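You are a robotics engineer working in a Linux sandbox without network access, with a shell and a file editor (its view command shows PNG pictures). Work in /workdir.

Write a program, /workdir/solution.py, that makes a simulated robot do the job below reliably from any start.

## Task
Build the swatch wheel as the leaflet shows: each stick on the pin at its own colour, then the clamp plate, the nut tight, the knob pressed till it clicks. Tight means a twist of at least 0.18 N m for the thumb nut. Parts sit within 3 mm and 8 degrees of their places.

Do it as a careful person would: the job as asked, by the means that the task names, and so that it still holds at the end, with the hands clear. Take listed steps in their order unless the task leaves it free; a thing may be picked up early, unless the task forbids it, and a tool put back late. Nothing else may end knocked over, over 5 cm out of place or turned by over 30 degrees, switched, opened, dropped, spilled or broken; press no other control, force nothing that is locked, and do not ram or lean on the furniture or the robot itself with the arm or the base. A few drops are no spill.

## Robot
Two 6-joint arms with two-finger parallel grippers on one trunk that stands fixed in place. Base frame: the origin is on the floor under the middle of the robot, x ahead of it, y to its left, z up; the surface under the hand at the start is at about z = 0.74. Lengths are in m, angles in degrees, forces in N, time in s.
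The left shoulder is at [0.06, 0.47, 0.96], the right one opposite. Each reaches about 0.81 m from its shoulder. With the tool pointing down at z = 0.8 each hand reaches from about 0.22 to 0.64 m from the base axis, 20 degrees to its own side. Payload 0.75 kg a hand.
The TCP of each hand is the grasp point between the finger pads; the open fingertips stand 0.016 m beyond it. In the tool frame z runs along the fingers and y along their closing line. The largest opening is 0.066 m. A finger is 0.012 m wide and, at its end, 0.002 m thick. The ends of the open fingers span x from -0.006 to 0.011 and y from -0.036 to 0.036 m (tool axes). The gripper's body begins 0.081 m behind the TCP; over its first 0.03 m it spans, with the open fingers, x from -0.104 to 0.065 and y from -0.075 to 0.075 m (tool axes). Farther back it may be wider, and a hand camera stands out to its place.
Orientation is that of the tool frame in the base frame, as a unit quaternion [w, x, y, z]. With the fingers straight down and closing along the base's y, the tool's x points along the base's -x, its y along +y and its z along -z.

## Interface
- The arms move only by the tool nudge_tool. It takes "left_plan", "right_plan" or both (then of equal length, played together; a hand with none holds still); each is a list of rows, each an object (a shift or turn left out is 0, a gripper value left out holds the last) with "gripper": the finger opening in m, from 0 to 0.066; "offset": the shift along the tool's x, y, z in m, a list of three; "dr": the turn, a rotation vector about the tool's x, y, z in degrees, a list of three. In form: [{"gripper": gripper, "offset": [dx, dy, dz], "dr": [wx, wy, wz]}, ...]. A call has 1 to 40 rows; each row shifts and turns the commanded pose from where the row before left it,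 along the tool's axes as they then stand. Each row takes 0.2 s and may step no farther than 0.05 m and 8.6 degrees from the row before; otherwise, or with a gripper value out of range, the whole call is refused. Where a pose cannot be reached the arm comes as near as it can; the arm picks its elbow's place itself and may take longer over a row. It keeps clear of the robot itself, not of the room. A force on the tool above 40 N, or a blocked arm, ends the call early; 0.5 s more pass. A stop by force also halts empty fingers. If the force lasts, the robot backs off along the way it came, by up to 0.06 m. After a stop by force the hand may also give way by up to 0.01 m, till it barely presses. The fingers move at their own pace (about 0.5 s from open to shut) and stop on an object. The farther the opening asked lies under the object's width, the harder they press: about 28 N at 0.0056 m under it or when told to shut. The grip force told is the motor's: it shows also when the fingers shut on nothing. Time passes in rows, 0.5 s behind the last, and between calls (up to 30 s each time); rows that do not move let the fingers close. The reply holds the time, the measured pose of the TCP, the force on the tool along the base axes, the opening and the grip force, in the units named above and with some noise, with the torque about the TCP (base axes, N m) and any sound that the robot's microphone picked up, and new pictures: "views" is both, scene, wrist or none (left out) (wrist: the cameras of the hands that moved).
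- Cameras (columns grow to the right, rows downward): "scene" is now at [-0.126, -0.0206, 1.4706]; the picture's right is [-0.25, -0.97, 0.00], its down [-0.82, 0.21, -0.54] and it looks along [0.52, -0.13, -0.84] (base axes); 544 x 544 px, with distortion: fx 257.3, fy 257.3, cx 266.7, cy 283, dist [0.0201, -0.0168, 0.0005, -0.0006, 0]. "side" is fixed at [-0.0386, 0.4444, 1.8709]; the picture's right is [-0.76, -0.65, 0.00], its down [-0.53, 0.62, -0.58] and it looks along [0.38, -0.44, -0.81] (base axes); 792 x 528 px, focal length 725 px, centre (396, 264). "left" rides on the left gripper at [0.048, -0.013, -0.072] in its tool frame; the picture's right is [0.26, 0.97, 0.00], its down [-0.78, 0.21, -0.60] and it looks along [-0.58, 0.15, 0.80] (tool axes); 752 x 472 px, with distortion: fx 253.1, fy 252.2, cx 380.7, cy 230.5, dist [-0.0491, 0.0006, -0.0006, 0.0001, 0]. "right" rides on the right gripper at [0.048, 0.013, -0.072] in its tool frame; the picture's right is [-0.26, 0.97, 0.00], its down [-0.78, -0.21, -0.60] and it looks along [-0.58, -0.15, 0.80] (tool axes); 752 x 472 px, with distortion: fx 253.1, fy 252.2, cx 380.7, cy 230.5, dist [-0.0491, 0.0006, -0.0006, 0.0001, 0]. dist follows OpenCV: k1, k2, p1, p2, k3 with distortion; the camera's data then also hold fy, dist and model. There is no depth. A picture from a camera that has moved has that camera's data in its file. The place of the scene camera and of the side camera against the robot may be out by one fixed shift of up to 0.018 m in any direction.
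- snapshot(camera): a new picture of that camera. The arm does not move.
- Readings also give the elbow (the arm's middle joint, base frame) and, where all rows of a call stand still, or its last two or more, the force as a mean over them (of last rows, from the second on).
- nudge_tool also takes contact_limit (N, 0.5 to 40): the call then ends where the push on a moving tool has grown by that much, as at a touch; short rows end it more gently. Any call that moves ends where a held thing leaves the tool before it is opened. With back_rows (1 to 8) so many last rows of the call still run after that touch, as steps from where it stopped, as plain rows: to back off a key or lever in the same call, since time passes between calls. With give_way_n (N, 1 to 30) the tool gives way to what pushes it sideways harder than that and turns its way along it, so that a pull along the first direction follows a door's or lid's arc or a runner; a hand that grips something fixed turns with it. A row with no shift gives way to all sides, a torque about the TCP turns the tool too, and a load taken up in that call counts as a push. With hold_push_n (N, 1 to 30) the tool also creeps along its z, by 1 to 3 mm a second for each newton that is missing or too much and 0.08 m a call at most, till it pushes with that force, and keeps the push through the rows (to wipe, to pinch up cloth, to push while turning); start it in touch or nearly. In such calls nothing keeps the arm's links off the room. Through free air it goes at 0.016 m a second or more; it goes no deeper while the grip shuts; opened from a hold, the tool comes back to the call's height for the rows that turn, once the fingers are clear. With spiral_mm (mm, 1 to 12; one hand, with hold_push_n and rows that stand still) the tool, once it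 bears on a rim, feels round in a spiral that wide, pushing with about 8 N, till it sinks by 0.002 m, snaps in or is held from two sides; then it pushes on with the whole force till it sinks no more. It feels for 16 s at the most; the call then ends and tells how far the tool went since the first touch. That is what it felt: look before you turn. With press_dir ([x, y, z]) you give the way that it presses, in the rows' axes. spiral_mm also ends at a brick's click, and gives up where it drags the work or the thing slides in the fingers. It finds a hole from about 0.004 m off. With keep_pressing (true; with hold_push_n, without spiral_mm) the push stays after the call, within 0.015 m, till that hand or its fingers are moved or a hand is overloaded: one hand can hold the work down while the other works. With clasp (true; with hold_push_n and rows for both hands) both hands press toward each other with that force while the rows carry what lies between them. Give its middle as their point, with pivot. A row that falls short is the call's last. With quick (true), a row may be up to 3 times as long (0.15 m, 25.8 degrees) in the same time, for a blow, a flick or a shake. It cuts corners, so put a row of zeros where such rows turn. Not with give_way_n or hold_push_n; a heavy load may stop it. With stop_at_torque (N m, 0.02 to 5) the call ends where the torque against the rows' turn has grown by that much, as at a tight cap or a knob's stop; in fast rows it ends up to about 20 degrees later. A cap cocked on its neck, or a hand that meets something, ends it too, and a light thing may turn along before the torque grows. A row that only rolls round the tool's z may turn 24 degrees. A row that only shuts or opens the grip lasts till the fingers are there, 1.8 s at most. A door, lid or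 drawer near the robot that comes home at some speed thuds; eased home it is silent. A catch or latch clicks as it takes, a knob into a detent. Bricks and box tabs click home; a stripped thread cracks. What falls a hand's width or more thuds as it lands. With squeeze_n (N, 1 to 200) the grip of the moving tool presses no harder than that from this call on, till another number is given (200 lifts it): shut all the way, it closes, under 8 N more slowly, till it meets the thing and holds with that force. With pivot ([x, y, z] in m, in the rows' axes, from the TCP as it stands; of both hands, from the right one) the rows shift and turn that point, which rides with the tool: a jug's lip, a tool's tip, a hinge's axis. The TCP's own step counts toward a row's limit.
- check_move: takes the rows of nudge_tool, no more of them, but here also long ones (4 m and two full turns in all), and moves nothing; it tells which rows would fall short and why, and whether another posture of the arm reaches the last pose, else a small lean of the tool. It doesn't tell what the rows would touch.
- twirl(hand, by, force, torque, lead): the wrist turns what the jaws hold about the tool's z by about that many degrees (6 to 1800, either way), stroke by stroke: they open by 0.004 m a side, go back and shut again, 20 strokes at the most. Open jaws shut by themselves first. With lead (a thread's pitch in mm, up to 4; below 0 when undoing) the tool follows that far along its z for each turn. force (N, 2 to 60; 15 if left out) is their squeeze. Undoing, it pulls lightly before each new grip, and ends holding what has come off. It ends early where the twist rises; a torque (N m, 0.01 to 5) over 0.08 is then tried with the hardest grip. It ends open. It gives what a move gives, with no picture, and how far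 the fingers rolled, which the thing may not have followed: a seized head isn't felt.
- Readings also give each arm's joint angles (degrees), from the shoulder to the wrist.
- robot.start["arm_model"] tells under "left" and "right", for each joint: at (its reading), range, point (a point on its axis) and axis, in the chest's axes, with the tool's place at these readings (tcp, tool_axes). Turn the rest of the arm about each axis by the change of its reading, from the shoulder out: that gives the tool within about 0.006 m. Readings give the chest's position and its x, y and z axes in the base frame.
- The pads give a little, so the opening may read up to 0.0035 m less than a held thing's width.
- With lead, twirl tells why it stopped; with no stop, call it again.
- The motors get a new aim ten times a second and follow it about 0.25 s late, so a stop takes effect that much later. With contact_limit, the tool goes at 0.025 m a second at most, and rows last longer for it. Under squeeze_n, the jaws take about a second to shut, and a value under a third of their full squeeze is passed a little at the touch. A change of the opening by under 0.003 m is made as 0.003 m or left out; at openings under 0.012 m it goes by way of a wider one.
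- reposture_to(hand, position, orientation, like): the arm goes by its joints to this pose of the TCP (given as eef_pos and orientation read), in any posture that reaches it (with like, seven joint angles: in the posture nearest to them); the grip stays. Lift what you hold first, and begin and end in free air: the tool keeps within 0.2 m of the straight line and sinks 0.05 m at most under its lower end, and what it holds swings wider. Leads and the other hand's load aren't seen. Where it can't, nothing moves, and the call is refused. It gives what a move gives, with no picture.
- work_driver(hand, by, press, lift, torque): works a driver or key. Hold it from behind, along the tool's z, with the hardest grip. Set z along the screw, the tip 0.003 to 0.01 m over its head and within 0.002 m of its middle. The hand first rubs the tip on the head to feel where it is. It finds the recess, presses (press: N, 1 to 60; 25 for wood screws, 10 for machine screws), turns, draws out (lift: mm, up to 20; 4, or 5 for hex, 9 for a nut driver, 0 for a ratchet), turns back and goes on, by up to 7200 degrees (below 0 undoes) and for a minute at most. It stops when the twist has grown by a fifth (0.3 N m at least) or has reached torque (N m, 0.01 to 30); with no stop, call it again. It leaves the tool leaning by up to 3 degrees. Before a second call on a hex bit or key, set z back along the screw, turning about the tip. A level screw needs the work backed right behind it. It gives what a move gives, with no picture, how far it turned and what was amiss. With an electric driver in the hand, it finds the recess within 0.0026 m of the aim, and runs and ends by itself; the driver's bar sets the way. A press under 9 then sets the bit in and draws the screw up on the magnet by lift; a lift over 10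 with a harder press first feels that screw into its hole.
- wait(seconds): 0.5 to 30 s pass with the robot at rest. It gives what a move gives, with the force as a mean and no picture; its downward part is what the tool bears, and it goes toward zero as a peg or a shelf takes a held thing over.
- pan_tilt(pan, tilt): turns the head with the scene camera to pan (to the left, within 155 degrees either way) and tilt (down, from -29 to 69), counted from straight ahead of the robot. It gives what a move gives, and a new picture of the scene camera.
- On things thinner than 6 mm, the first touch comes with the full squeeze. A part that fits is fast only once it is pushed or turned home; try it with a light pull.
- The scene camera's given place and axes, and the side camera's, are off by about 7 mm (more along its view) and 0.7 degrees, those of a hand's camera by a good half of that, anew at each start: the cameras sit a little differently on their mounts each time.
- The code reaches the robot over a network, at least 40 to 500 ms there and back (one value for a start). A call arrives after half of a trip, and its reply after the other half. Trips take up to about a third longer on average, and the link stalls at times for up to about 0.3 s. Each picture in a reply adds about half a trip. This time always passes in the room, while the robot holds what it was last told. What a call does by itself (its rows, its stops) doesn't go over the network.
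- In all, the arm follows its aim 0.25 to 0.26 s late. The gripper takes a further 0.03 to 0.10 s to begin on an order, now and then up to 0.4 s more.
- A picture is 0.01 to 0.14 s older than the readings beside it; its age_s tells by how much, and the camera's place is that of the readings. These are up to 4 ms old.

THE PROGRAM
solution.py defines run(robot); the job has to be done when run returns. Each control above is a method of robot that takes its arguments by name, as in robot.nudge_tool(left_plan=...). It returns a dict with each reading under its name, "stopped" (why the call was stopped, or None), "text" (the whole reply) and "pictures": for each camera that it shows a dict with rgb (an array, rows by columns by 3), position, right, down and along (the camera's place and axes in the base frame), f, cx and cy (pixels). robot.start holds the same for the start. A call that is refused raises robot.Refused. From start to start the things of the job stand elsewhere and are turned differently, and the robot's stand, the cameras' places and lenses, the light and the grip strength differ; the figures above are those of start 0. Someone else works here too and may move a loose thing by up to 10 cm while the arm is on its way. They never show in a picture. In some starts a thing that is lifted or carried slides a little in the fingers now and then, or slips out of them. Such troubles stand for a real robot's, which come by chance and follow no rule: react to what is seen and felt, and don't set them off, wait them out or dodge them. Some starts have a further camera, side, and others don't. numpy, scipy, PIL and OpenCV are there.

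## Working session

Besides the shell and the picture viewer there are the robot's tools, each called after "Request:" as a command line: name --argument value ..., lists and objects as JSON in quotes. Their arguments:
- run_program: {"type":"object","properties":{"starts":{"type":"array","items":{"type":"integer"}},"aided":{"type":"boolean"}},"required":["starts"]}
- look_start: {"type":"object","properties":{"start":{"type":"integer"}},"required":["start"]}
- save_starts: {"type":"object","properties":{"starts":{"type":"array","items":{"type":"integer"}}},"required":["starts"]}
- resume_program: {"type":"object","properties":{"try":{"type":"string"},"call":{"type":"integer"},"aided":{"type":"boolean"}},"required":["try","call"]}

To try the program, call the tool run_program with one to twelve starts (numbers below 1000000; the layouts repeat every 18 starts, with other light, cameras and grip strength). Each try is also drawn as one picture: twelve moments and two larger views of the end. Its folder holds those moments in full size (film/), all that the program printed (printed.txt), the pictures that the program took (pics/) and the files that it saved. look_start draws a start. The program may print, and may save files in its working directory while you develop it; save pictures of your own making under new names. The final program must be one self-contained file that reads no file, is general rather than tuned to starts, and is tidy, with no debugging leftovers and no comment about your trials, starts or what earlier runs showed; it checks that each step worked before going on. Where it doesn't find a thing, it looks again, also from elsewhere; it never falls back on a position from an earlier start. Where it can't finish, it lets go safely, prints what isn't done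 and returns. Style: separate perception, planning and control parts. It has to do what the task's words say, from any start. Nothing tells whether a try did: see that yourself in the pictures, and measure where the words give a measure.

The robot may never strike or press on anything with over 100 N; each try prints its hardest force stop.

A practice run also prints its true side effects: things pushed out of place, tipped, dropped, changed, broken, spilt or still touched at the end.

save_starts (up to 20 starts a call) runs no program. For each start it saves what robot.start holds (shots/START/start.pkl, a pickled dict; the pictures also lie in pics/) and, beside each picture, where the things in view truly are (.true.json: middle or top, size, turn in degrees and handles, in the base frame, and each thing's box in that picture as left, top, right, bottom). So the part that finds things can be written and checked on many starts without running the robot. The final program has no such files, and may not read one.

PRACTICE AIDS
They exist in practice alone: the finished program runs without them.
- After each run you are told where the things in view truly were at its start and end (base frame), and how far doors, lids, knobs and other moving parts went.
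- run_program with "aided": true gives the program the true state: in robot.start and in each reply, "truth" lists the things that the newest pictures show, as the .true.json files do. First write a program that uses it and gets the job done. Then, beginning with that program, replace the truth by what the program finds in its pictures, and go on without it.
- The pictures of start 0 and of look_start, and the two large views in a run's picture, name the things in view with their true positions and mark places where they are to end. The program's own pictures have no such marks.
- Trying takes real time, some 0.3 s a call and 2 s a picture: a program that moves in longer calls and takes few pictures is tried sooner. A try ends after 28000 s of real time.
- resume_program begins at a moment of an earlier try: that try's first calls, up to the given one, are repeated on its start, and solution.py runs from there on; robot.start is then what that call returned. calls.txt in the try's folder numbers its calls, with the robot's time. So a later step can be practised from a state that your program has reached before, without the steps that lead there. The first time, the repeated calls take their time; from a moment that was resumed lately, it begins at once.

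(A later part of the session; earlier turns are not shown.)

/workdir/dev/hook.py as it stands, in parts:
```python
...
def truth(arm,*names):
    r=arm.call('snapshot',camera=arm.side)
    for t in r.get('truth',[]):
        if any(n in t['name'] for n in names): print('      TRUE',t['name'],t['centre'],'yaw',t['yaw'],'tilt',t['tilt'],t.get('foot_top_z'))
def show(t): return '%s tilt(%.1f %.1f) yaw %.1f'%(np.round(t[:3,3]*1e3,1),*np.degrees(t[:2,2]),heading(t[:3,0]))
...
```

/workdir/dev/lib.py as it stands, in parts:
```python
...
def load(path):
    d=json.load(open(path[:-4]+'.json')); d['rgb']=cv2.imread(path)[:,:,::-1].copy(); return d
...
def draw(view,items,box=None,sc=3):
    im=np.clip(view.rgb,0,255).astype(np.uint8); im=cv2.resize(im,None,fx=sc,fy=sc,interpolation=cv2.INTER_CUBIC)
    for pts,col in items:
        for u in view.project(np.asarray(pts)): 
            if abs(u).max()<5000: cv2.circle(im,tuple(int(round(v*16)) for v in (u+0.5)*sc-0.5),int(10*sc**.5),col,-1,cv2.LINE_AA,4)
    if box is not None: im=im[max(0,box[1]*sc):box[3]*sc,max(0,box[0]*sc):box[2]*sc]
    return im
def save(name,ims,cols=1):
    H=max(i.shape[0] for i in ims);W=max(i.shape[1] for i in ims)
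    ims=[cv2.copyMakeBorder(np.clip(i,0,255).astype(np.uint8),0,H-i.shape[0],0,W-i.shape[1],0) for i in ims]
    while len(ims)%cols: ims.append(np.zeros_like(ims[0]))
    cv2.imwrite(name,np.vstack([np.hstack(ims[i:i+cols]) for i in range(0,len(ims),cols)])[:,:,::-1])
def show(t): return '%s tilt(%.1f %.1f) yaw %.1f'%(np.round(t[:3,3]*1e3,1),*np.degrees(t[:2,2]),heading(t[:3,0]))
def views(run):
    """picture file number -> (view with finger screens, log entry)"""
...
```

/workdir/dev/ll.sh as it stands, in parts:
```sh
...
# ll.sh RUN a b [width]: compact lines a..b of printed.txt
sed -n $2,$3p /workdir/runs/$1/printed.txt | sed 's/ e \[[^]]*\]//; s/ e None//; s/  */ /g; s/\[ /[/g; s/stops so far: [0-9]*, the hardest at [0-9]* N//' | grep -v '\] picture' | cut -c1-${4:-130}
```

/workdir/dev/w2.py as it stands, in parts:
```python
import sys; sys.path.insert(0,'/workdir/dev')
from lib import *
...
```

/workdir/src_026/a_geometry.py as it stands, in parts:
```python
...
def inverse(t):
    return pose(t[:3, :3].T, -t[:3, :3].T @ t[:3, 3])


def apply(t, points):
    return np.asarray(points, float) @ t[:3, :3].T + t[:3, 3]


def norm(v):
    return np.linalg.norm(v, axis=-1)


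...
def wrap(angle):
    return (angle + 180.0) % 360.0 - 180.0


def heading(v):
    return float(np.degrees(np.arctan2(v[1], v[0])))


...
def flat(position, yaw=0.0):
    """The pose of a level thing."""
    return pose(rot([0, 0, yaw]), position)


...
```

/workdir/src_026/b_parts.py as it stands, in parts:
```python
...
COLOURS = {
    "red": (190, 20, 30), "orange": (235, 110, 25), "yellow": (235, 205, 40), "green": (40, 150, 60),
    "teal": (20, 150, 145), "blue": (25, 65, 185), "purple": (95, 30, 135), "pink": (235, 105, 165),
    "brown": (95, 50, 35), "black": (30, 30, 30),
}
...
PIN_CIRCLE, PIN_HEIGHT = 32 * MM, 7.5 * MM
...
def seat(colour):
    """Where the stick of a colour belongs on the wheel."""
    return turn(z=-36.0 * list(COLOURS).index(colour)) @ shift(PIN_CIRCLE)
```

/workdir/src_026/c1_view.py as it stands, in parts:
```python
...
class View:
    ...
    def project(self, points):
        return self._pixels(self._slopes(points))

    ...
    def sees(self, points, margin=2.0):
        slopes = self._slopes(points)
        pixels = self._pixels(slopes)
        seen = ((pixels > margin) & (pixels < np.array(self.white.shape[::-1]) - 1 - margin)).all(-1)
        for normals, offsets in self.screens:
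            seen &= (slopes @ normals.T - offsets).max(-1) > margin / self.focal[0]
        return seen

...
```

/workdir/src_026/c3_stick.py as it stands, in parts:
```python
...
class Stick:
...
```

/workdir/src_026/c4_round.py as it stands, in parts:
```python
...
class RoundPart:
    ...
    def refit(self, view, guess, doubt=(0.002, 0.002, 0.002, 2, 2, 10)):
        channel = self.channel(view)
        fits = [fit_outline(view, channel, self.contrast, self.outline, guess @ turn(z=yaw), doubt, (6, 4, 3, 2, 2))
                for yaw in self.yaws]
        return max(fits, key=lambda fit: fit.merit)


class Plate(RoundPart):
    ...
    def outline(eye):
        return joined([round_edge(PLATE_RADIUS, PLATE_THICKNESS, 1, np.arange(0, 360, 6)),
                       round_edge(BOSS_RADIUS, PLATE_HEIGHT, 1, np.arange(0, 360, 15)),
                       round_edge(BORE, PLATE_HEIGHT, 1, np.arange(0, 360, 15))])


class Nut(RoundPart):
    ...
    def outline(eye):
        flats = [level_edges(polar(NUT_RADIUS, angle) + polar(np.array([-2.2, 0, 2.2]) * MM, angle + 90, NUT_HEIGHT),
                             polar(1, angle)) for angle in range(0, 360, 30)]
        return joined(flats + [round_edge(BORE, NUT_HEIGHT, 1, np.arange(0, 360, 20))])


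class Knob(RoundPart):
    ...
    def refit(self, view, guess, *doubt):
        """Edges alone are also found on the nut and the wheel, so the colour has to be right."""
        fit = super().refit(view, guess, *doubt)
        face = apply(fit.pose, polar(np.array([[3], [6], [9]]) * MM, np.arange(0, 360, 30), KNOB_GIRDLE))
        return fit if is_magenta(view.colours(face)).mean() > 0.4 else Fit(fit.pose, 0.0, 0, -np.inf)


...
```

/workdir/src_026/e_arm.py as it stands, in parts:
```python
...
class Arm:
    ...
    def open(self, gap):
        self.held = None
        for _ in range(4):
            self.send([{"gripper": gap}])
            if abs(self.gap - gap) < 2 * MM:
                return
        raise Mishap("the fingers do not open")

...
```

```bash
cd /workdir && export OMP_NUM_THREADS=1 && cat > dev/w3.py <<'E'
import sys; sys.path.insert(0,'/workdir/dev')
from lib import *
run=sys.argv[1]; V=views(run); ims=[]; name=sys.argv[2]; idx=list(COLOURS).index(name)
for k,(f,e) in V.src.items():
    if e['n'] in map(int,sys.argv[3:]):
        v=V[k]; T=[t for t in e['r']['truth']]; w=[t for t in T if 'base' in t['name']][0]
        W=flat(w['centre'],w['yaw']+90); s=apply(W@seat(name),(0.037,0,0.003))
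        c=min([t for t in T if 'stick' in t['name']],key=lambda t:norm(np.array(t['centre'])-s))
        print(e['n'],w['centre'],w['yaw'],'stick',np.round(apply(inverse(W@seat(name)),c['centre'])*1e3,1),'yaw %.0f'%wrap(c['yaw']-heading((W@seat(name))[:3,0])),c['tilt'],c['foot_top_z'])
        p=apply(e['wheel']@seat(name),(0.02,0,0)); u=v.project(p[None])[0].astype(int)
        ims.append(draw(v,[(apply(e['wheel']@seat(name),[(0,0,PIN_HEIGHT),(0,0,0)]),(0,255,0))],(u[0]-90,u[1]-80,u[0]+90,u[1]+80),3))
save('v/w3.png',ims,3)
E
python3 dev/w3.py runs/026_start47 pink 261 269 275 280 288 291 293; sed -n 455,565p runs/026_start47/printed.txt | grep -v "^  \[" | cut -c1-130
```

```text
261 [0.309, -0.027, 0.784] -94.0 stick [34.  0. 16.] yaw 1 2 [0.795, 0.805]
269 [0.309, -0.027, 0.784] -94.0 stick [36.2  0.5  3. ] yaw 1 7 [0.779, 0.796]
275 [0.309, -0.027, 0.784] -94.0 stick [33.7 -0.9  7. ] yaw 1 4 [0.784, 0.797]
280 [0.309, -0.027, 0.784] -94.0 stick [34.9 -0.2  5. ] yaw 2 7 [0.781, 0.798]
288 [0.309, -0.027, 0.784] -94.0 stick [34.9 -0.2  4. ] yaw 2 9 [0.778, 0.798]
291 [0.309, -0.027, 0.784] -94.0 stick [34.9 -0.2  4. ] yaw 2 9 [0.778, 0.798]
293 [0.309, -0.027, 0.784] -94.0 stick [34.9 -0.2  4. ] yaw 2 9 [0.778, 0.798]
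    find_wheel True -> [310.2 -24.9 782.9] tilt(-0.0 0.3) yaw -2.9 s0.91 n231
    stick_at_seat pink -> None
    find_wheel True -> [311.1 -24.2 782.9] tilt(-0.1 -0.1) yaw -2.7 s0.92 n238
    stick_at_seat pink -> None
Trying again: the pink stick is not on its pin
# recover
# fit_stick pink
# inspect_sticks
    find_wheel True -> [310.8 -24.1 782.9] tilt(-0.1 -0.0) yaw -2.8 s0.87 n233
    stick_at_seat pink -> None
    find_wheel True -> [310.6 -24.1 783. ] tilt(0.0 -0.0) yaw -2.9 s0.88 n231
    stick_at_seat pink -> None
    find_wheel True -> [310.1 -24.6 782.6] tilt(-0.0 0.0) yaw -2.9 s0.88 n222
    stick_at_seat pink -> None
    find_wheel True -> [310.5 -23.7 783. ] tilt(-0.1 -0.0) yaw -2.7 s0.88 n238
    stick_at_seat pink -> [302.7   6.2 790.6] tilt(-2.3 8.4) yaw 105.5 -0.33533876165956755
# take left pink
    find_wheel True -> [312.  -24.7 783.6] tilt(-0.1 -0.1) yaw -2.2 s0.86 n164
    stick_at_seat pink -> [304.7   5.1 791.5] tilt(-2.2 8.0) yaw 106.9 0.11842435771225013
    held_pose pink -> [27.7  0.6 10.1] tilt(0.6 -0.1) yaw -179.0
    held_pose pink -> [27.7  0.7 10.2] tilt(0.7 -0.2) yaw -179.0
    find_wheel True -> [312.  -24.7 783.9] tilt(0.0 0.0) yaw -2.0 s0.84 n123
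# thread_pin left
    held_pose pink -> [27.7  0.4  9.8] tilt(0.3 -0.2) yaw -179.3
    find_wheel True -> [311.9 -24.1 784.1] tilt(-0.0 -0.0) yaw -1.9 s0.87 n102
    offset left -> [ 1.  -0.3  3. ]
    held_pose pink -> [25.7  1.5 11.8] tilt(-2.4 0.1) yaw -178.9
    find_wheel True -> [311.9 -24.5 783.8] tilt(0.0 -0.0) yaw -2.0 s0.73 n82
    offset left -> [-1.5  1.4 -6.8]
    held_pose pink -> [25.7  1.4 11.8] tilt(-2.5 0.4) yaw -178.8
    find_wheel True -> [311.8 -24.4 783.9] tilt(-0.0 -0.1) yaw -1.9 s0.77 n86
    offset left -> [ 0.2 -0.1 -5.6]
# inspect_sticks
    find_wheel True -> [311.1 -24.9 784. ] tilt(0.0 -0.1) yaw -2.2 s0.79 n103
    stick_at_seat pink -> None
    find_wheel True -> [310.  -24.7 782.8] tilt(0.6 0.3) yaw -2.4 s0.90 n226
    stick_at_seat pink -> None
    find_wheel True -> [310.7 -24.4 782.9] tilt(-0.2 0.2) yaw -2.8 s0.89 n224
    stick_at_seat pink -> None
    find_wheel True -> [310.7 -22.8 782.8] tilt(-0.1 -0.0) yaw -2.3 s0.90 n232
    stick_at_seat pink -> [303.3   6.3 790.7] tilt(-2.3 8.2) yaw 106.0 -4.406961221223781
Trying again: the pink stick is not on its pin
# recover
# fit_stick pink
# take left pink
    find_wheel True -> [312.3 -24.6 783.5] tilt(-0.1 -0.1) yaw -2.1 s0.83 n156
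    stick_at_seat pink -> [304.6   4.1 783.2] tilt(-0.1 0.3) yaw 106.5 0.0
    held_pose pink -> [26.5  0.1  1.2] tilt(-7.1 -0.1) yaw -179.8
    held_pose pink -> [26.6  0.1  1.1] tilt(-7.1 -0.5) yaw -179.8
    find_wheel True -> [311.6 -24.6 783.8] tilt(-0.0 -0.1) yaw -2.0 s0.88 n99
# thread_pin left
```

View /workdir/v/w3.png

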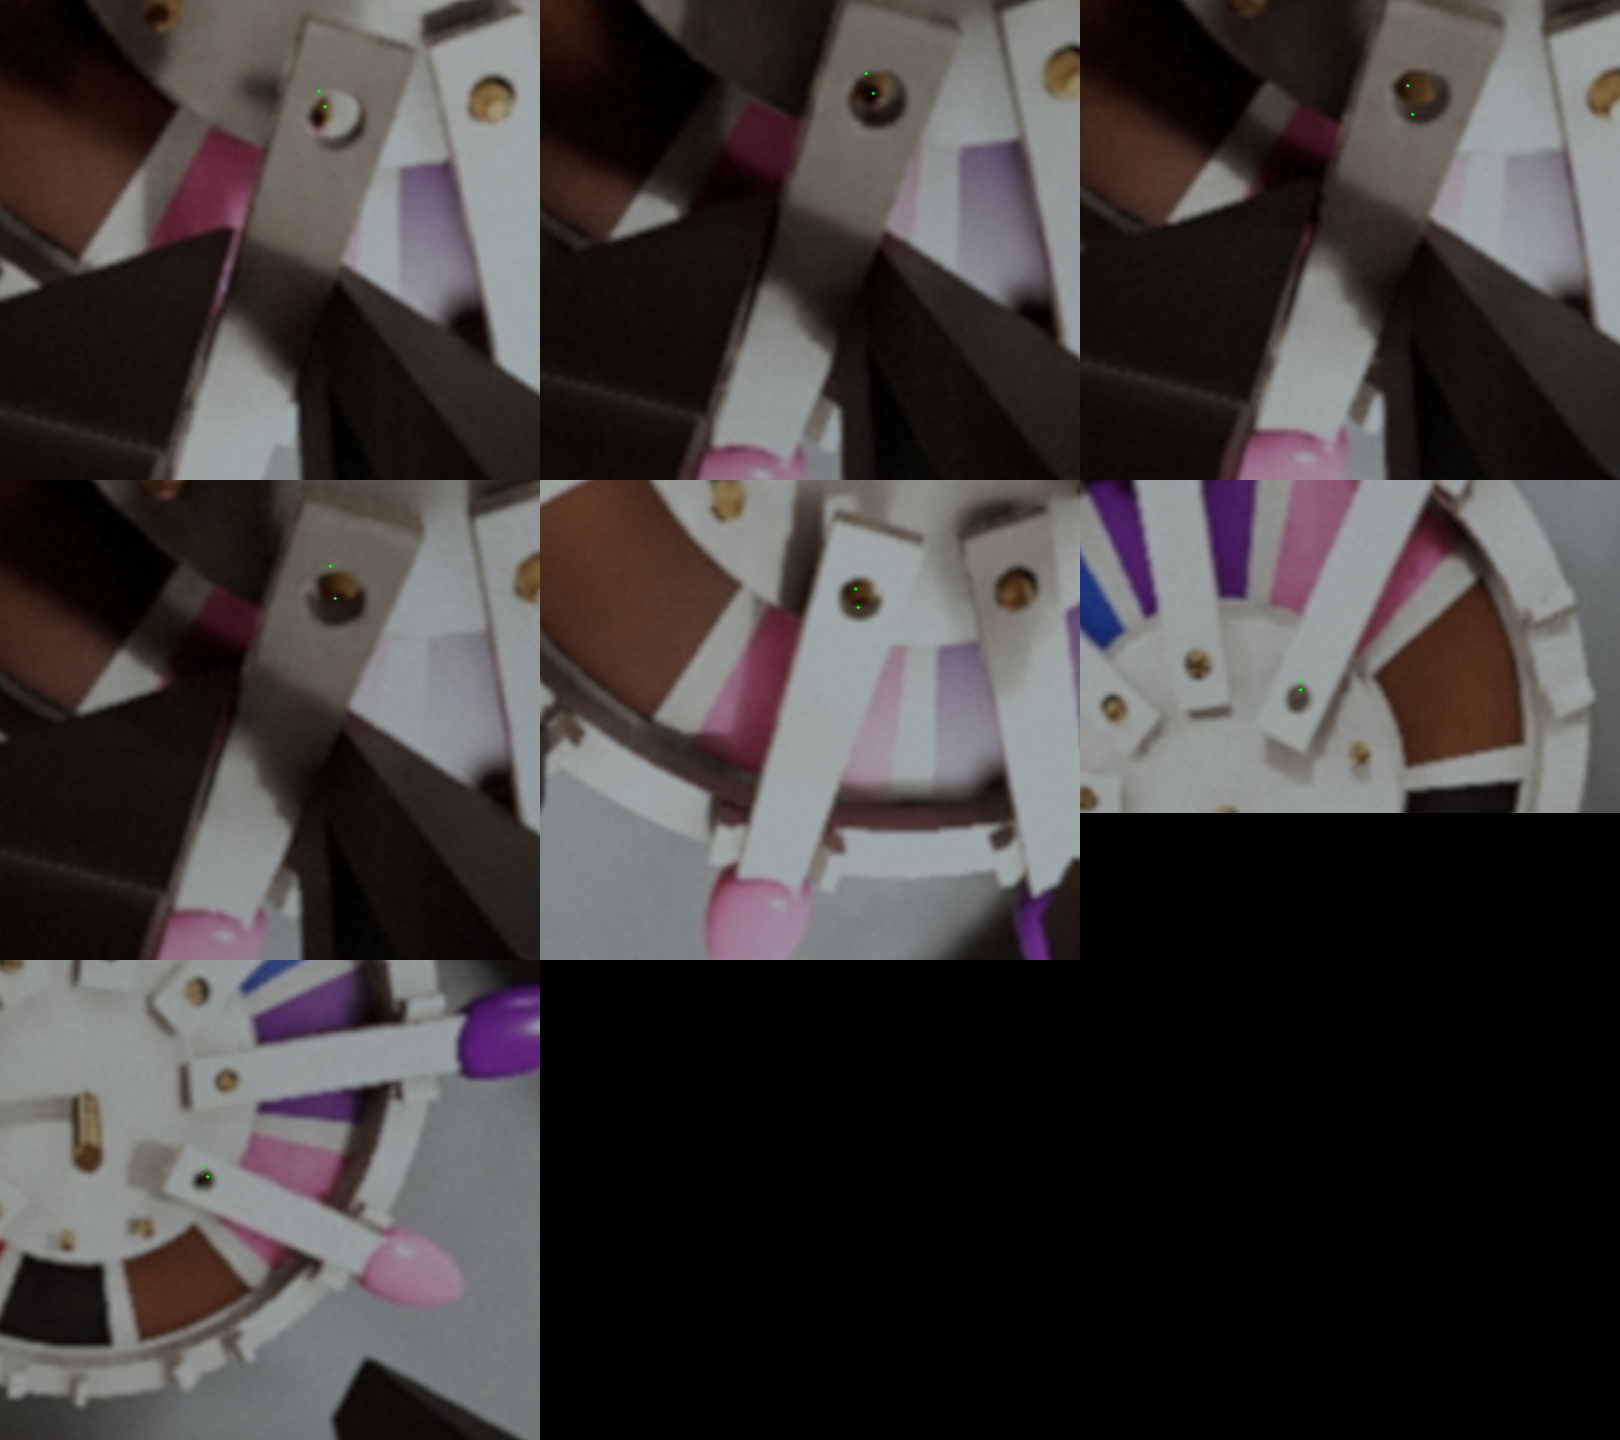

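```bash
cd /workdir && cat src/c3_stick.py && sed -n '/^def slip_guesses/,$p' src/c4_round.py && sed -n '/^class View/,/^class Fit/p' src/c1_view.py
```

```text
# ---- The sticks ----------------------------------------------------------------------

def shaft_outline(eye, count=24):
    """The white shaft's sides and end, the nail's root, and the hole's rim where its wall does not show."""
    top, half, across = STICK_THICKNESS, STICK_WIDTH / 2, np.linspace(-4, 4, 8)
    end = top / 2 if eye[0] < STICK_END else top
    root = np.stack(np.broadcast_arrays(NAIL_START + 0.05 * across ** 2 * MM, across * MM, top), 1)
    edges = [straight_edge((STICK_END, -4 * MM, end), (STICK_END, 4 * MM, end), (1, 0, 0), 8),
             level_edges(root, polar(-1, -6 * across)),
             round_edge(STICK_HOLE, top, 1, heading(eye) + np.linspace(-95, 95, 12))]
    for side in (-1, 1):
        z = top / 2 if side * eye[1] > half else top
        edges.append(straight_edge((STICK_END + MM, side * half, z), (NAIL_START - 2 * MM, side * half, z),
                                   (0, -side, 0), count))
    return joined(edges)


def stick_outline(eye):
    """The shaft and the almond of the nail."""
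    x, y = np.array([(58, 66, 72, 75, 77.5, 79.2, 80.4, 81.3), (8.7, 8.3, 6.8, 5.5, 4.1, 3.0, 1.8, 0.6)]) * MM
    almond = np.stack(np.broadcast_arrays(np.r_[x, x[::-1]], np.r_[y, -y[::-1]], STICK_THICKNESS), 1)
    return joined([shaft_outline(eye, 10), level_edges(almond, unit(np.cross(np.gradient(almond, axis=0), UP)))])


def nail_colour(view, t):
    """The name of the nail's colour, judged against the white of the shaft; None if it is hidden."""
    def median(x0, x1):
        points = apply(t, [(x, y, 4 * MM) for x in np.linspace(x0, x1, 8) for y in (-2.5 * MM, 0, 2.5 * MM)])
        seen = view.sees(points)
        return np.median(view.colours(points)[seen], 0) if seen.sum() >= 6 else None

    nail, shaft = median(NAIL_START + 5 * MM, NAIL_TIP - 9 * MM), median(20 * MM, NAIL_START - 4 * MM)
    if nail is None or shaft is None:
        return None
    misses = norm(hue_and_light(np.array(list(COLOURS.values()))) - hue_and_light(nail / shaft * 215))
    return list(COLOURS)[misses.argmin()] if misses.min() < 0.3 else None


def stick_guesses(view, colour, near, span, count=6):
    """The likeliest poses about a place: a patch of the colour with a white strip leading away from it."""
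    points, colours, seen = view.plan(near + UP * STICK_THICKNESS, span + 0.07, 1.5 * MM)
    likeness = np.exp(-(norm(hue_and_light(colours) - hue_and_light(np.array(COLOURS[colour]))) / 0.3) ** 2) * seen
    nail_middle, yaws, guesses = 65 * MM, np.arange(0, 360, 3), []
    strip = polar(np.linspace(20, 66, 12) * MM, yaws[:, None] + 180)
    for row, column in peaks_of(cv2.GaussianBlur(likeness, (0, 0), 3.0), 30, 4):
        for slide in polar(np.array([0, 3, 3, 3, 3]) * MM, np.array([0, 0, 90, 180, 270])):
            middle = points[row, column] + slide
            lines = [middle + strip + polar(aside * MM, yaws[:, None] + 90) for aside in (-9, -3, 3, 9)]
            left, left_in, right_in, right = (view.sample(view.white, view.project(line)) for line in lines)
            ridge = np.minimum(left_in, right_in) / (np.maximum(left, right) + 20)
            score = (np.clip(ridge - 0.9, 0, 0.4) * view.sees(lines[1])).mean(1)
            yaw = yaws[score.argmax()]
            place = middle - polar(nail_middle, yaw) - UP * STICK_THICKNESS
            if norm(place - near) < span + 0.01:
                guesses.append((score.max() * likeness[row, column] ** 0.3, flat(place, yaw)))
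    return [guess for score, guess in sorted(guesses, key=lambda pair: -pair[0])[:count] if score > 0.03]


class Stick:
    width, opening, contrast = STICK_WIDTH, 0.026, 0.02
    solids, outline = staticmethod(stick_solid), staticmethod(stick_outline)

    def __init__(self, colour):
        self.name = colour

    def __str__(self):
        return f"{self.name} stick"

    def find(self, view, near, span):
        """The stick with its hole within span of a place, or None."""
        best = None
        for guess in stick_guesses(view, self.name, near, span):
            fit = fit_outline(view, view.white, 12, shaft_outline, guess, [0.008, 0.005, 0.008, 1.5, 1.5, 6],
                              (8, 6, 4, 3, 2))
            whole = view.sees(apply(fit.pose, [(0, 0, 0), (NAIL_START + 0.01, 0, 0)])).all()
            good = whole and fit.count >= 25 and fit.support > (best.support if best else 0.6)
            if good and nail_colour(view, fit.pose) == self.name:
                best = fit
                if best.support > 0.85:
                    break
        return best

    @staticmethod
    def channel(view):
        return view.hues * np.float32([1, 1, 1, 3])

    def refit(self, view, guess, doubt=(0.004, 0.001, 0.0012, 1, 1.5, 1.5)):
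        """The stick near a pose that is fairly well known, against whatever background."""
        return fit_outline(view, self.channel(view), self.contrast, self.outline, guess, doubt, (6, 4, 3, 2, 2))


SURE = 5.0      # a lead in merit that settles which of two poses is the true one


def stick_at_seat(view, wheel, stick):
    """A stick's pose at its own pin, and the lead that lying down on it has over perching on its tip; or None."""
    def best_fit(t, play):
        doubt = (play, play, MM / 2, 1, 0.5, 3)
        return max((stick.refit(view, t @ turn(z=yaw), doubt) for yaw in (0, -3.5, 3.5)), key=lambda fit: fit.merit)

    place, rim = wheel @ seat(stick.name), shift(RIM_OUTER - PIN_CIRCLE)
    perch = place @ rim @ turn(y=np.degrees(np.arcsin(PIN_HEIGHT / rim[0, 3]))) @ inverse(rim)
    level, perched = best_fit(place, MM), best_fit(perch, 2 * MM)
    lead, fit = level.merit - perched.merit, max(level, perched, key=lambda fit: fit.merit)
    if fit.count < 28 or fit.merit < 12 or nail_colour(view, fit.pose) != stick.name:
        return None
    move, rotation = difference(level.pose, place)
    near = norm(move[:2]) < 2 * MM and norm(rotation) < 6.5
    return (level if lead > SURE else perched).pose, lead if near else min(lead, 0.0)
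def slip_guesses(view, part, tool, hold):
    """Of all ways to slide and tip between the pads, those that lay a part's outline on the strongest edges."""
    edges = part.outline(apply(inverse(tool @ hold), view.eye))
    across = view.lay_out(tool @ hold, edges)[2]
    channel = cv2.GaussianBlur(part.channel(view), (0, 0), 0.7)
    moves = np.array([(slide, 0, sink) for slide in np.arange(-7, 7.1, 0.5) for sink in range(-4, 8)]) * MM
    guesses = []
    for pitch in np.arange(-24, 24.1, 1.5):
        tipped = GRIP @ turn(y=pitch) @ inverse(GRIP) @ hold
        points = apply(tool, apply(tipped, edges[0]) + moves[:, None])
        pixels = view.project(points)
        strength = norm(view.sample(channel, pixels + across) - view.sample(channel, pixels - across))
        merits = (merit_of(strength, part.contrast) * view.sees(points)).sum(1)
        merits -= slip_cost(moves[:, 0], moves[:, 2], pitch)
        guesses.append((merits.max(), tool @ shift(*moves[merits.argmax()]) @ tipped))
    return [guess for _, guess in sorted(guesses, key=lambda pair: -pair[0])[:3]]


def held_pose(view, part, tool, hold):
    """A part's pose in the tool frame, sought about its last one; or None. A round part keeps its yaw."""
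    def unturned(t):
        return t if isinstance(part, Stick) else t @ turn(z=-heading((inverse(tool @ hold) @ t)[:3, 0]))

    def worth(fit):
        slip = inverse(tool @ GRIP) @ unturned(fit.pose) @ inverse(hold) @ GRIP
        return fit.merit - slip_cost(slip[0, 3], slip[2, 3], rotvec(slip)[1])

    first = part.refit(view, tool @ hold)
    others = [part.refit(view, guess) for guess in slip_guesses(view, part, tool, inverse(tool) @ first.pose)]
    best = max([first] + others, key=worth)
    return inverse(tool) @ unturned(best.pose) if best.count >= 14 and best.support > 0.55 else None
class View:
    """A picture, the place it was taken from, and the outlines of what is known to block the sight."""

    def __init__(self, picture, place, gain=1.0):
        self.rgb = (picture["rgb"] * gain).astype(np.float32)
        self.white, self.hues = self.rgb.min(2), hue_and_light(self.rgb)
        self.place, self.eye = place, place[:3, 3]
        self.focal = np.array([picture["f"], picture.get("fy", picture["f"])])
        self.centre = np.array([picture["cx"], picture["cy"]])
        self.distortion = picture.get("dist", (0, 0, 0, 0, 0))
        self.screens = []

    def _slopes(self, points):
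        local = (points - self.eye) @ self.place[:3, :3]
        return np.clip(local[..., :2] / np.maximum(local[..., 2:], 1e-3), -30, 30)

    def _pixels(self, slopes):
        x, y = slopes[..., 0], slopes[..., 1]
        k1, k2, p1, p2, k3 = self.distortion
        r = np.minimum(x * x + y * y, 6.0)
        scale = 1 + r * (k1 + r * (k2 + r * k3))
        bent = [x * scale + 2 * p1 * x * y + p2 * (r + 2 * x * x), y * scale + 2 * p2 * x * y + p1 * (r + 2 * y * y)]
        return np.stack(bent, -1) * self.focal + self.centre

    def project(self, points):
        return self._pixels(self._slopes(points))

    def placed(self, place):
        view = copy.copy(self)
        view.place, view.eye = place, place[:3, 3]
        return view

    def behind(self, *solids):
        """The same view, less what these convex solids (sets of points) hide."""
        view = copy.copy(self)
        view.screens = list(self.screens)
        for solid in solids:
            corners = cv2.convexHull(self._slopes(solid).astype(np.float32))[:, 0].astype(float)
            normals = unit(np.roll(corners, -1, 0) - corners) @ [[0, -1], [1, 0]]
            view.screens.append((normals, (normals * corners).sum(1)))
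        return view

    def sees(self, points, margin=2.0):
        slopes = self._slopes(points)
        pixels = self._pixels(slopes)
        seen = ((pixels > margin) & (pixels < np.array(self.white.shape[::-1]) - 1 - margin)).all(-1)
        for normals, offsets in self.screens:
            seen &= (slopes @ normals.T - offsets).max(-1) > margin / self.focal[0]
        return seen

    @staticmethod
    def sample(image, pixels):
        grid = pixels.reshape(-1, pixels.shape[-2], 2).astype(np.float32)
        values = cv2.remap(image, grid[..., 0], grid[..., 1], cv2.INTER_LINEAR, borderMode=cv2.BORDER_REPLICATE)
        return values.reshape(pixels.shape[:-1] + image.shape[2:])

    def colours(self, points):
        return self.sample(self.rgb, self.project(points))

    def plan(self, centre, span, step):
        """The level plane through a point as seen from above: its points, their colours, and which are seen."""
        offsets = np.arange(-span, span + step / 2, step)
        points = centre + np.stack(np.broadcast_arrays(offsets[:, None], offsets, 0.0), -1)
        return points, self.colours(points), self.sees(points)

    def lay_out(self, t, edges):
        """The pixels of the edges of a thing at a pose, and the directions along and across them."""
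        points, tangents, rises = edges
        pixels = self.project(apply(t, points))
        along, rise = (self.project(apply(t, points + 1e-4 * way)) - pixels for way in (tangents, rises))
        across = unit(along) @ [[0, 1], [-1, 0]]
        return pixels, unit(along), across * np.where((across * rise).sum(1) < 0, -1, 1)[:, None]

    def find_edges(self, channel, t, edges, reach):
        """Looks across each edge for the channel's steepest rise, or steepest change if it has several layers."""
        pixels, along, across = self.lay_out(t, edges)
        steps = np.arange(-reach - 1, reach + 1.01, 0.25)
        lines = pixels[:, None] + steps[:, None] * across[:, None]
        profiles = np.mean([self.sample(channel, lines + k * along[:, None]) for k in (-1, 0, 1)], 0)
        slopes, steps = profiles[:, 8:] - profiles[:, :-8], steps[4:-4]
        slopes = cv2.blur(norm(slopes) if slopes.ndim == 3 else slopes, (3, 1))
        peaks = (slopes[:, 1:-1] >= slopes[:, :-2]) & (slopes[:, 1:-1] > slopes[:, 2:])
        best = 1 + (slopes[:, 1:-1] * peaks * np.exp(-0.5 * (steps[1:-1] / reach) ** 2)).argmax(1)
        rows = np.arange(len(pixels))
        before, top, after = (slopes[rows, best + k] for k in (-1, 0, 1))
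        offsets = steps[best] + 0.25 * np.clip(0.5 * (before - after) / (before - 2 * top + after - 1e-9), -1, 1)
        return pixels + offsets[:, None] * across, across, peaks[rows, best - 1] * top


def level_edges(points, rises):
    """Edges that run level: their points, their directions, and the directions in which the channel rises."""
    rises = np.broadcast_to(rises, points.shape)
    return np.stack([points, np.cross(rises, UP), rises])


def straight_edge(start, end, rise, count):
    points = np.linspace(start, end, count)
    return np.stack(np.broadcast_arrays(points, unit(points[-1] - points[0]), np.array(rise, float)))


def round_edge(radius, z, outward, angles=np.arange(0, 360, 10)):
    return level_edges(polar(radius, angles, z), polar(outward, angles))


def joined(edges):
    return np.concatenate(edges, axis=1)


def silhouette(solids, eye, spacing):
    """The outer edges of convex solids that overlap, seen from a point; the channel rises inward."""
    frame, cones, edges = righting(eye), [], []
    for solid in solids:
        local = (solid - eye) @ frame.T
        corners = solid[cv2.convexHull((local[:, :2] / -local[:, 2:]).astype(np.float32), returnPoints=False)[:, 0]]
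        following = np.roll(corners, -1, 0)
        inward = np.cross(following - eye, corners - eye)
        counts = (norm(inward) / norm(eye) / spacing).astype(int)
        cones.append(unit(inward))
        edges += [straight_edge(a, b, rise, count + 2)[:, 1:-1]
                  for a, b, rise, count in zip(corners, following, cones[-1], counts)]
    edges = joined(edges)
    covers = sum(((edges[0] - eye) @ cone.T).min(1) > -0.4 * MM for cone in cones)
    return edges[:, covers == 1]


class Fit(NamedTuple):
```

```bash
cd /workdir && export OMP_NUM_THREADS=1 && grep -n "def slip_cost" -A6 src/c4_round.py; cat dev/h4.py; cat dev/h2.py | head -50; cat > dev/w4.py <<'E'
import sys; sys.path.insert(0,'/workdir/dev')
from lib import *
run=sys.argv[1]; V=views(run); ims=[]; LL=pickle.load(open(run+'/log.pkl','rb')); L={e['n']:e for e in LL}
for k,(f,e) in V.src.items():
    if e['n'] in map(int,sys.argv[2:]):
        v=V[k]; part=Stick(e['held']); h=L[e['n']+1]['hold']; t=e['pose']@h
        fit=part.refit(v,t); print(e['n'],show(e['hold']),'->',show(h),fit[1:])
        ed=part.outline(apply(inverse(t),v.eye)); p=apply(t,ed[0]); p=p[v.sees(p,3)]
        u=v.project(apply(t,[(0.025,0,0)]))[0].astype(int)
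        vv=copy.copy(v); vv.rgb=255*(v.rgb/255)**0.6
        ims.append(draw(vv,[(p,(0,255,0))],(u[0]-70,u[1]-90,u[0]+60,u[1]+130),4))
save('v/w4.png',ims,3)
E
python3 dev/w4.py runs/026_start47 261 269 280
```

```text
164:def slip_cost(slide, sink, pitch):
165-    """The merit that it takes to believe in a slip."""
166-    return 1.5 * np.sqrt((slide / (3 * MM)) ** 2 + (sink / (2 * MM)) ** 2 + (pitch / 6) ** 2)
167-
168-
169-def slip_guesses(view, part, tool, hold):
170-    """Of all ways to slide and tip between the pads, those that lay a part's outline on the strongest edges."""
# h4.py run:n ... : draws the replayed holds
__name__='x'; exec(open('/workdir/dev/h2.py').read())
R=pickle.load(open('/tmp/h2.pkl','rb')); ims=[]
for a in sys.argv[1:]:
    run,n=a.split(':'); n=int(n); r=[r for r in R if r['run']==run and r['n']==n][0]
    s,i=[(s,i) for s in S if s['run'][5:]==run for i in s['views'] if i['n']==n][0]; v=view_of(i); t=i['pose']@r['hold']; stick=s['name'] in COLOURS
    pts=apply(t,(stick_outline if stick else P[s['name']].outline)(apply(inverse(t),v.eye))[0]); c=v.project(apply(i['pose'],[[0.002,0,0.01]]))[0].astype(int)
    ims.append(draw(v,[(pts[v.sees(pts)],(0,255,0))],sc=2,box=(c[0]-70,c[1]-105,c[0]+70,c[1]+105)))
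save('v/a.png',ims,5)
# h2.py kind [every] : replays held_pose on the logged views and compares with the truth
exec(open('/workdir/dev/lib.py').read())
import multiprocessing as mp
cv2.setNumThreads(1)
if os.path.exists('/workdir/dev/try.py') and os.environ.get('TRY'): exec(open('/workdir/dev/try.py').read())
P={c:Stick(c) for c in COLOURS}; P.update({p.name:p for p in (Plate(),Nut(),Knob())})
def view_of(i): return View(load(i['file']),i['pose']@i['mount'],i['gain']).behind(*(apply(i['pose'],x) for x in finger_solids(i['gap'])))
def replay(s):
    part,hold,res=P[s['name']],s['hold'],[]
    for i in s['views'][:14]:
        v=view_of(i); t0=time.process_time(); h=held_pose(v,part,i['pose'],hold); t0=time.process_time()-t0; hold=hold if h is None else h
        r=dict(run=s['run'][5:],name=s['name'],n=i['n'],ok=h is not None,hold=hold,t=t0,err=None)
        if i['wheel'] is not None:
            rel=inverse(i['wheel'])@i['pose']@hold; mid=apply(rel,(0.037,0,0.003) if s['name'] in COLOURS else (0,0,part.height/2))
            e=mid-rot([0,0,-i['wyaw']-90])@i['rel']
            if s['name'] in COLOURS: e=e@seat(s['name'])[:3,:3]
            r.update(err=e*1e3,tilt=tilt_of(rel),true=i['true']['tilt'],pitch=np.degrees(rel[2,0]),high=i['rel'][2])
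        res.append(r)
    return res
S=pickle.load(open('/workdir/dev/h_a.pkl','rb'))+pickle.load(open('/workdir/dev/h_b.pkl','rb'))
if __name__=='__main__':
    kind=sys.argv[1]; S=[s for s in S if (s['name'] in COLOURS if kind=='stick' else kind in s['name'])][::int(sys.argv[2]) if len(sys.argv)>2 else 1]
    with mp.Pool(2) as p: R=sum(p.map(replay,S,4),[])
    pickle.dump(R,open('/tmp/h2.pkl','wb')); Q=[r for r in R if r['err'] is not None and r['high']<0.06+0.05*(kind!='stick')]
    d=np.array([r['tilt']-r['true'] for r in Q]); E=np.array([r['err'] for r in Q])
    print(len(R),'views',sum(not r['ok'] for r in R),'none; time %.2f'%np.mean([r['t'] for r in R]),len(Q),'tilt err mean %.2f rms %.2f >2.5: %d >4: %d'%(d.mean(),np.sqrt((d**2).mean()),(abs(d)>2.5).sum(),(abs(d)>4).sum()),'pos',E.mean(0).round(2),E.std(0).round(2),'>2.5mm',(norm(E-E.mean(0))>2.5).sum())
    for r in sorted(Q,key=lambda r:-abs(r['tilt']-r['true'])-norm(r['err']))[:int(os.environ.get('N',12))]: print(' ',r['run'],r['name'],r['n'],r['ok'],'tilt %.1f (%.1f) true %d'%(r['tilt'],r['pitch'],r['true']),r['err'].round(1),show(r['hold']))
261 [26.8  0.5  9. ] tilt(2.1 -0.2) yaw -179.6 -> [26.8  0.3  8.8] tilt(1.8 -0.1) yaw -179.6 (0.9019607843137255, 46, 9.619006748760565)
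269 [26.8  0.3  8.8] tilt(1.8 -0.1) yaw -179.6 -> [26.6  0.8  6.1] tilt(-4.0 -0.1) yaw -179.2 (0.7647058823529411, 39, 8.16226166664324)
280 [25.7  1.1  6.6] tilt(-5.6 0.3) yaw -179.1 -> [24.   1.3  6.6] tilt(-9.3 0.3) yaw -179.4 (0.6862745098039216, 35, 7.724727492938621)
```

View /workdir/v/w4.png

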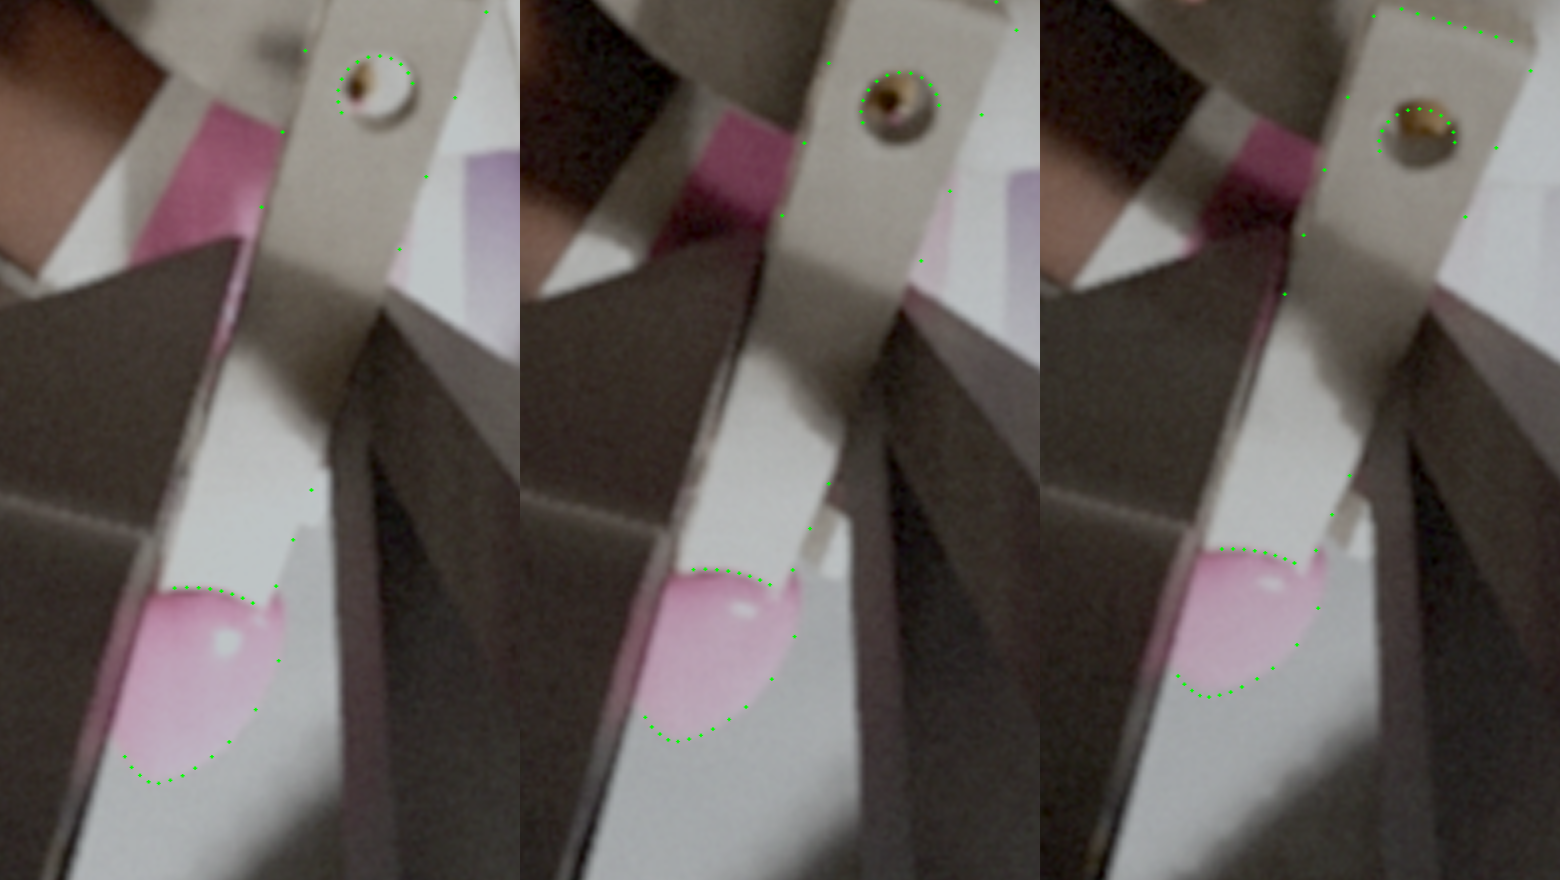

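```bash
cd /workdir && cat dev/h1.py; ls -la dev/h_*.pkl; for s in 39 45 48; do echo == $s; grep -n "^# fit_stick\|^# thread_pin\|Trying" runs/026_start$s/printed.txt | sed 's/# //; s/Trying again: /!/' | cut -c1-60 | paste -sd'|' | sed 's/thread_pin \(left\|right\)/tp/g'; done
```

```text
# builds the set of held-part views with their truth
exec(open('/workdir/dev/lib.py').read())
out=[]; P={c:Stick(c) for c in COLOURS}; P.update({p.name:p for p in (Plate(),Nut(),Knob())})
for run in sys.argv[2:]:
    V=views(run); seq=None; last=None
    for k,(f,e) in V.src.items():
        if not e['held']: last=None; continue
        if e['held']!=last: seq=dict(run=run,name=e['held'],hold=e['hold'],views=[]); out.append(seq); last=e['held']
        T=e['r'].get('truth',[]); W=[t for t in T if 'wheel base' in t['name']]; part=P[e['held']]
        est=e['pose']@e['hold']; mid=apply(est,(0.037,0,0.003) if e['held'] in COLOURS else (0,0,part.height/2))
        C=[t for t in T if t['name']==('swatch stick' if e['held'] in COLOURS else e['held'])]
        t=min(C,key=lambda t:norm(mid-t['centre'])) if C else None
        item=dict(file=f,n=e['n'],pose=e['pose'],mount=e['mount'],gain=e['gain'],gap=e['gap'],old=e['hold'],true=t,wheel=None)
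        if W and t and norm((e['pose']-e['wheel'])[:2,3])<0.09:
            w=find_wheel(V[k].behind(*part.solids(est)),e['wheel'],e['fitted'],1.0,True); V.pop(k)
            if w is not None: item.update(wheel=w.pose,rel=np.array(t['centre'])-np.r_[W[0]['centre'][:2],HUB_HEIGHT],wyaw=W[0]['yaw'])
        seq['views'].append(item)
pickle.dump(out,open(sys.argv[1],'wb')); print(len(out),sum(len(s['views']) for s in out))
-rw-r--r-- 1 agent agent 530305 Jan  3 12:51 dev/h_a.pkl
-rw-r--r-- 1 agent agent 653867 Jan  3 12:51 dev/h_b.pkl
== 39
105:fit_stick red|127:tp|151:fit_stick orange|171:tp|288:!the orange stick does not go onto its pin|291:fit_stick orange|295:tp|310:!the orange stick has slipped out|314:fit_stick orange|338:tp|365:!the orange stick is not on its pin|369:fit_stick orange|387:tp|420:!the orange stick is not on its pin|424:fit_stick orange|440:tp|463:fit_stick yellow|482:tp|507:fit_stick green|529:tp|553:fit_stick teal|576:tp|599:fit_stick blue|619:tp|642:fit_stick purple|662:tp|689:fit_stick pink|709:tp|809:!the pink stick does not go onto its pin|812:fit_stick pink|816:tp|870:!the pink stick has slipped out|874:fit_stick pink|900:tp|924:fit_stick brown|947:tp|969:fit_stick black|989:tp
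== 45
87:fit_stick red|106:tp|129:fit_stick orange|149:tp|175:fit_stick yellow|195:tp|219:fit_stick green|240:tp|265:fit_stick teal|286:tp|310:fit_stick blue|330:tp|355:fit_stick purple|375:tp|398:fit_stick pink|419:tp|444:fit_stick brown|469:tp|501:!the brown stick is not on its pin|505:fit_stick brown|521:tp|566:!the brown stick is not on its pin|570:fit_stick brown|588:tp|633:!the brown stick is not on its pin|637:fit_stick brown|656:tp|678:fit_stick black|698:tp|915:!the fingers have lost the nut|931:!the wheel has moved
== 48
96:fit_stick red|115:tp|136:fit_stick orange|156:tp|178:fit_stick yellow|199:tp|235:!the yellow stick is not on its pin|238:fit_stick yellow|247:fit_stick green|266:tp|293:fit_stick teal|313:tp|336:fit_stick blue|356:tp|379:fit_stick purple|398:tp|422:fit_stick pink|442:tp|465:fit_stick brown|485:tp|508:fit_stick black|528:tp|797:!the fingers have lost the nut
```

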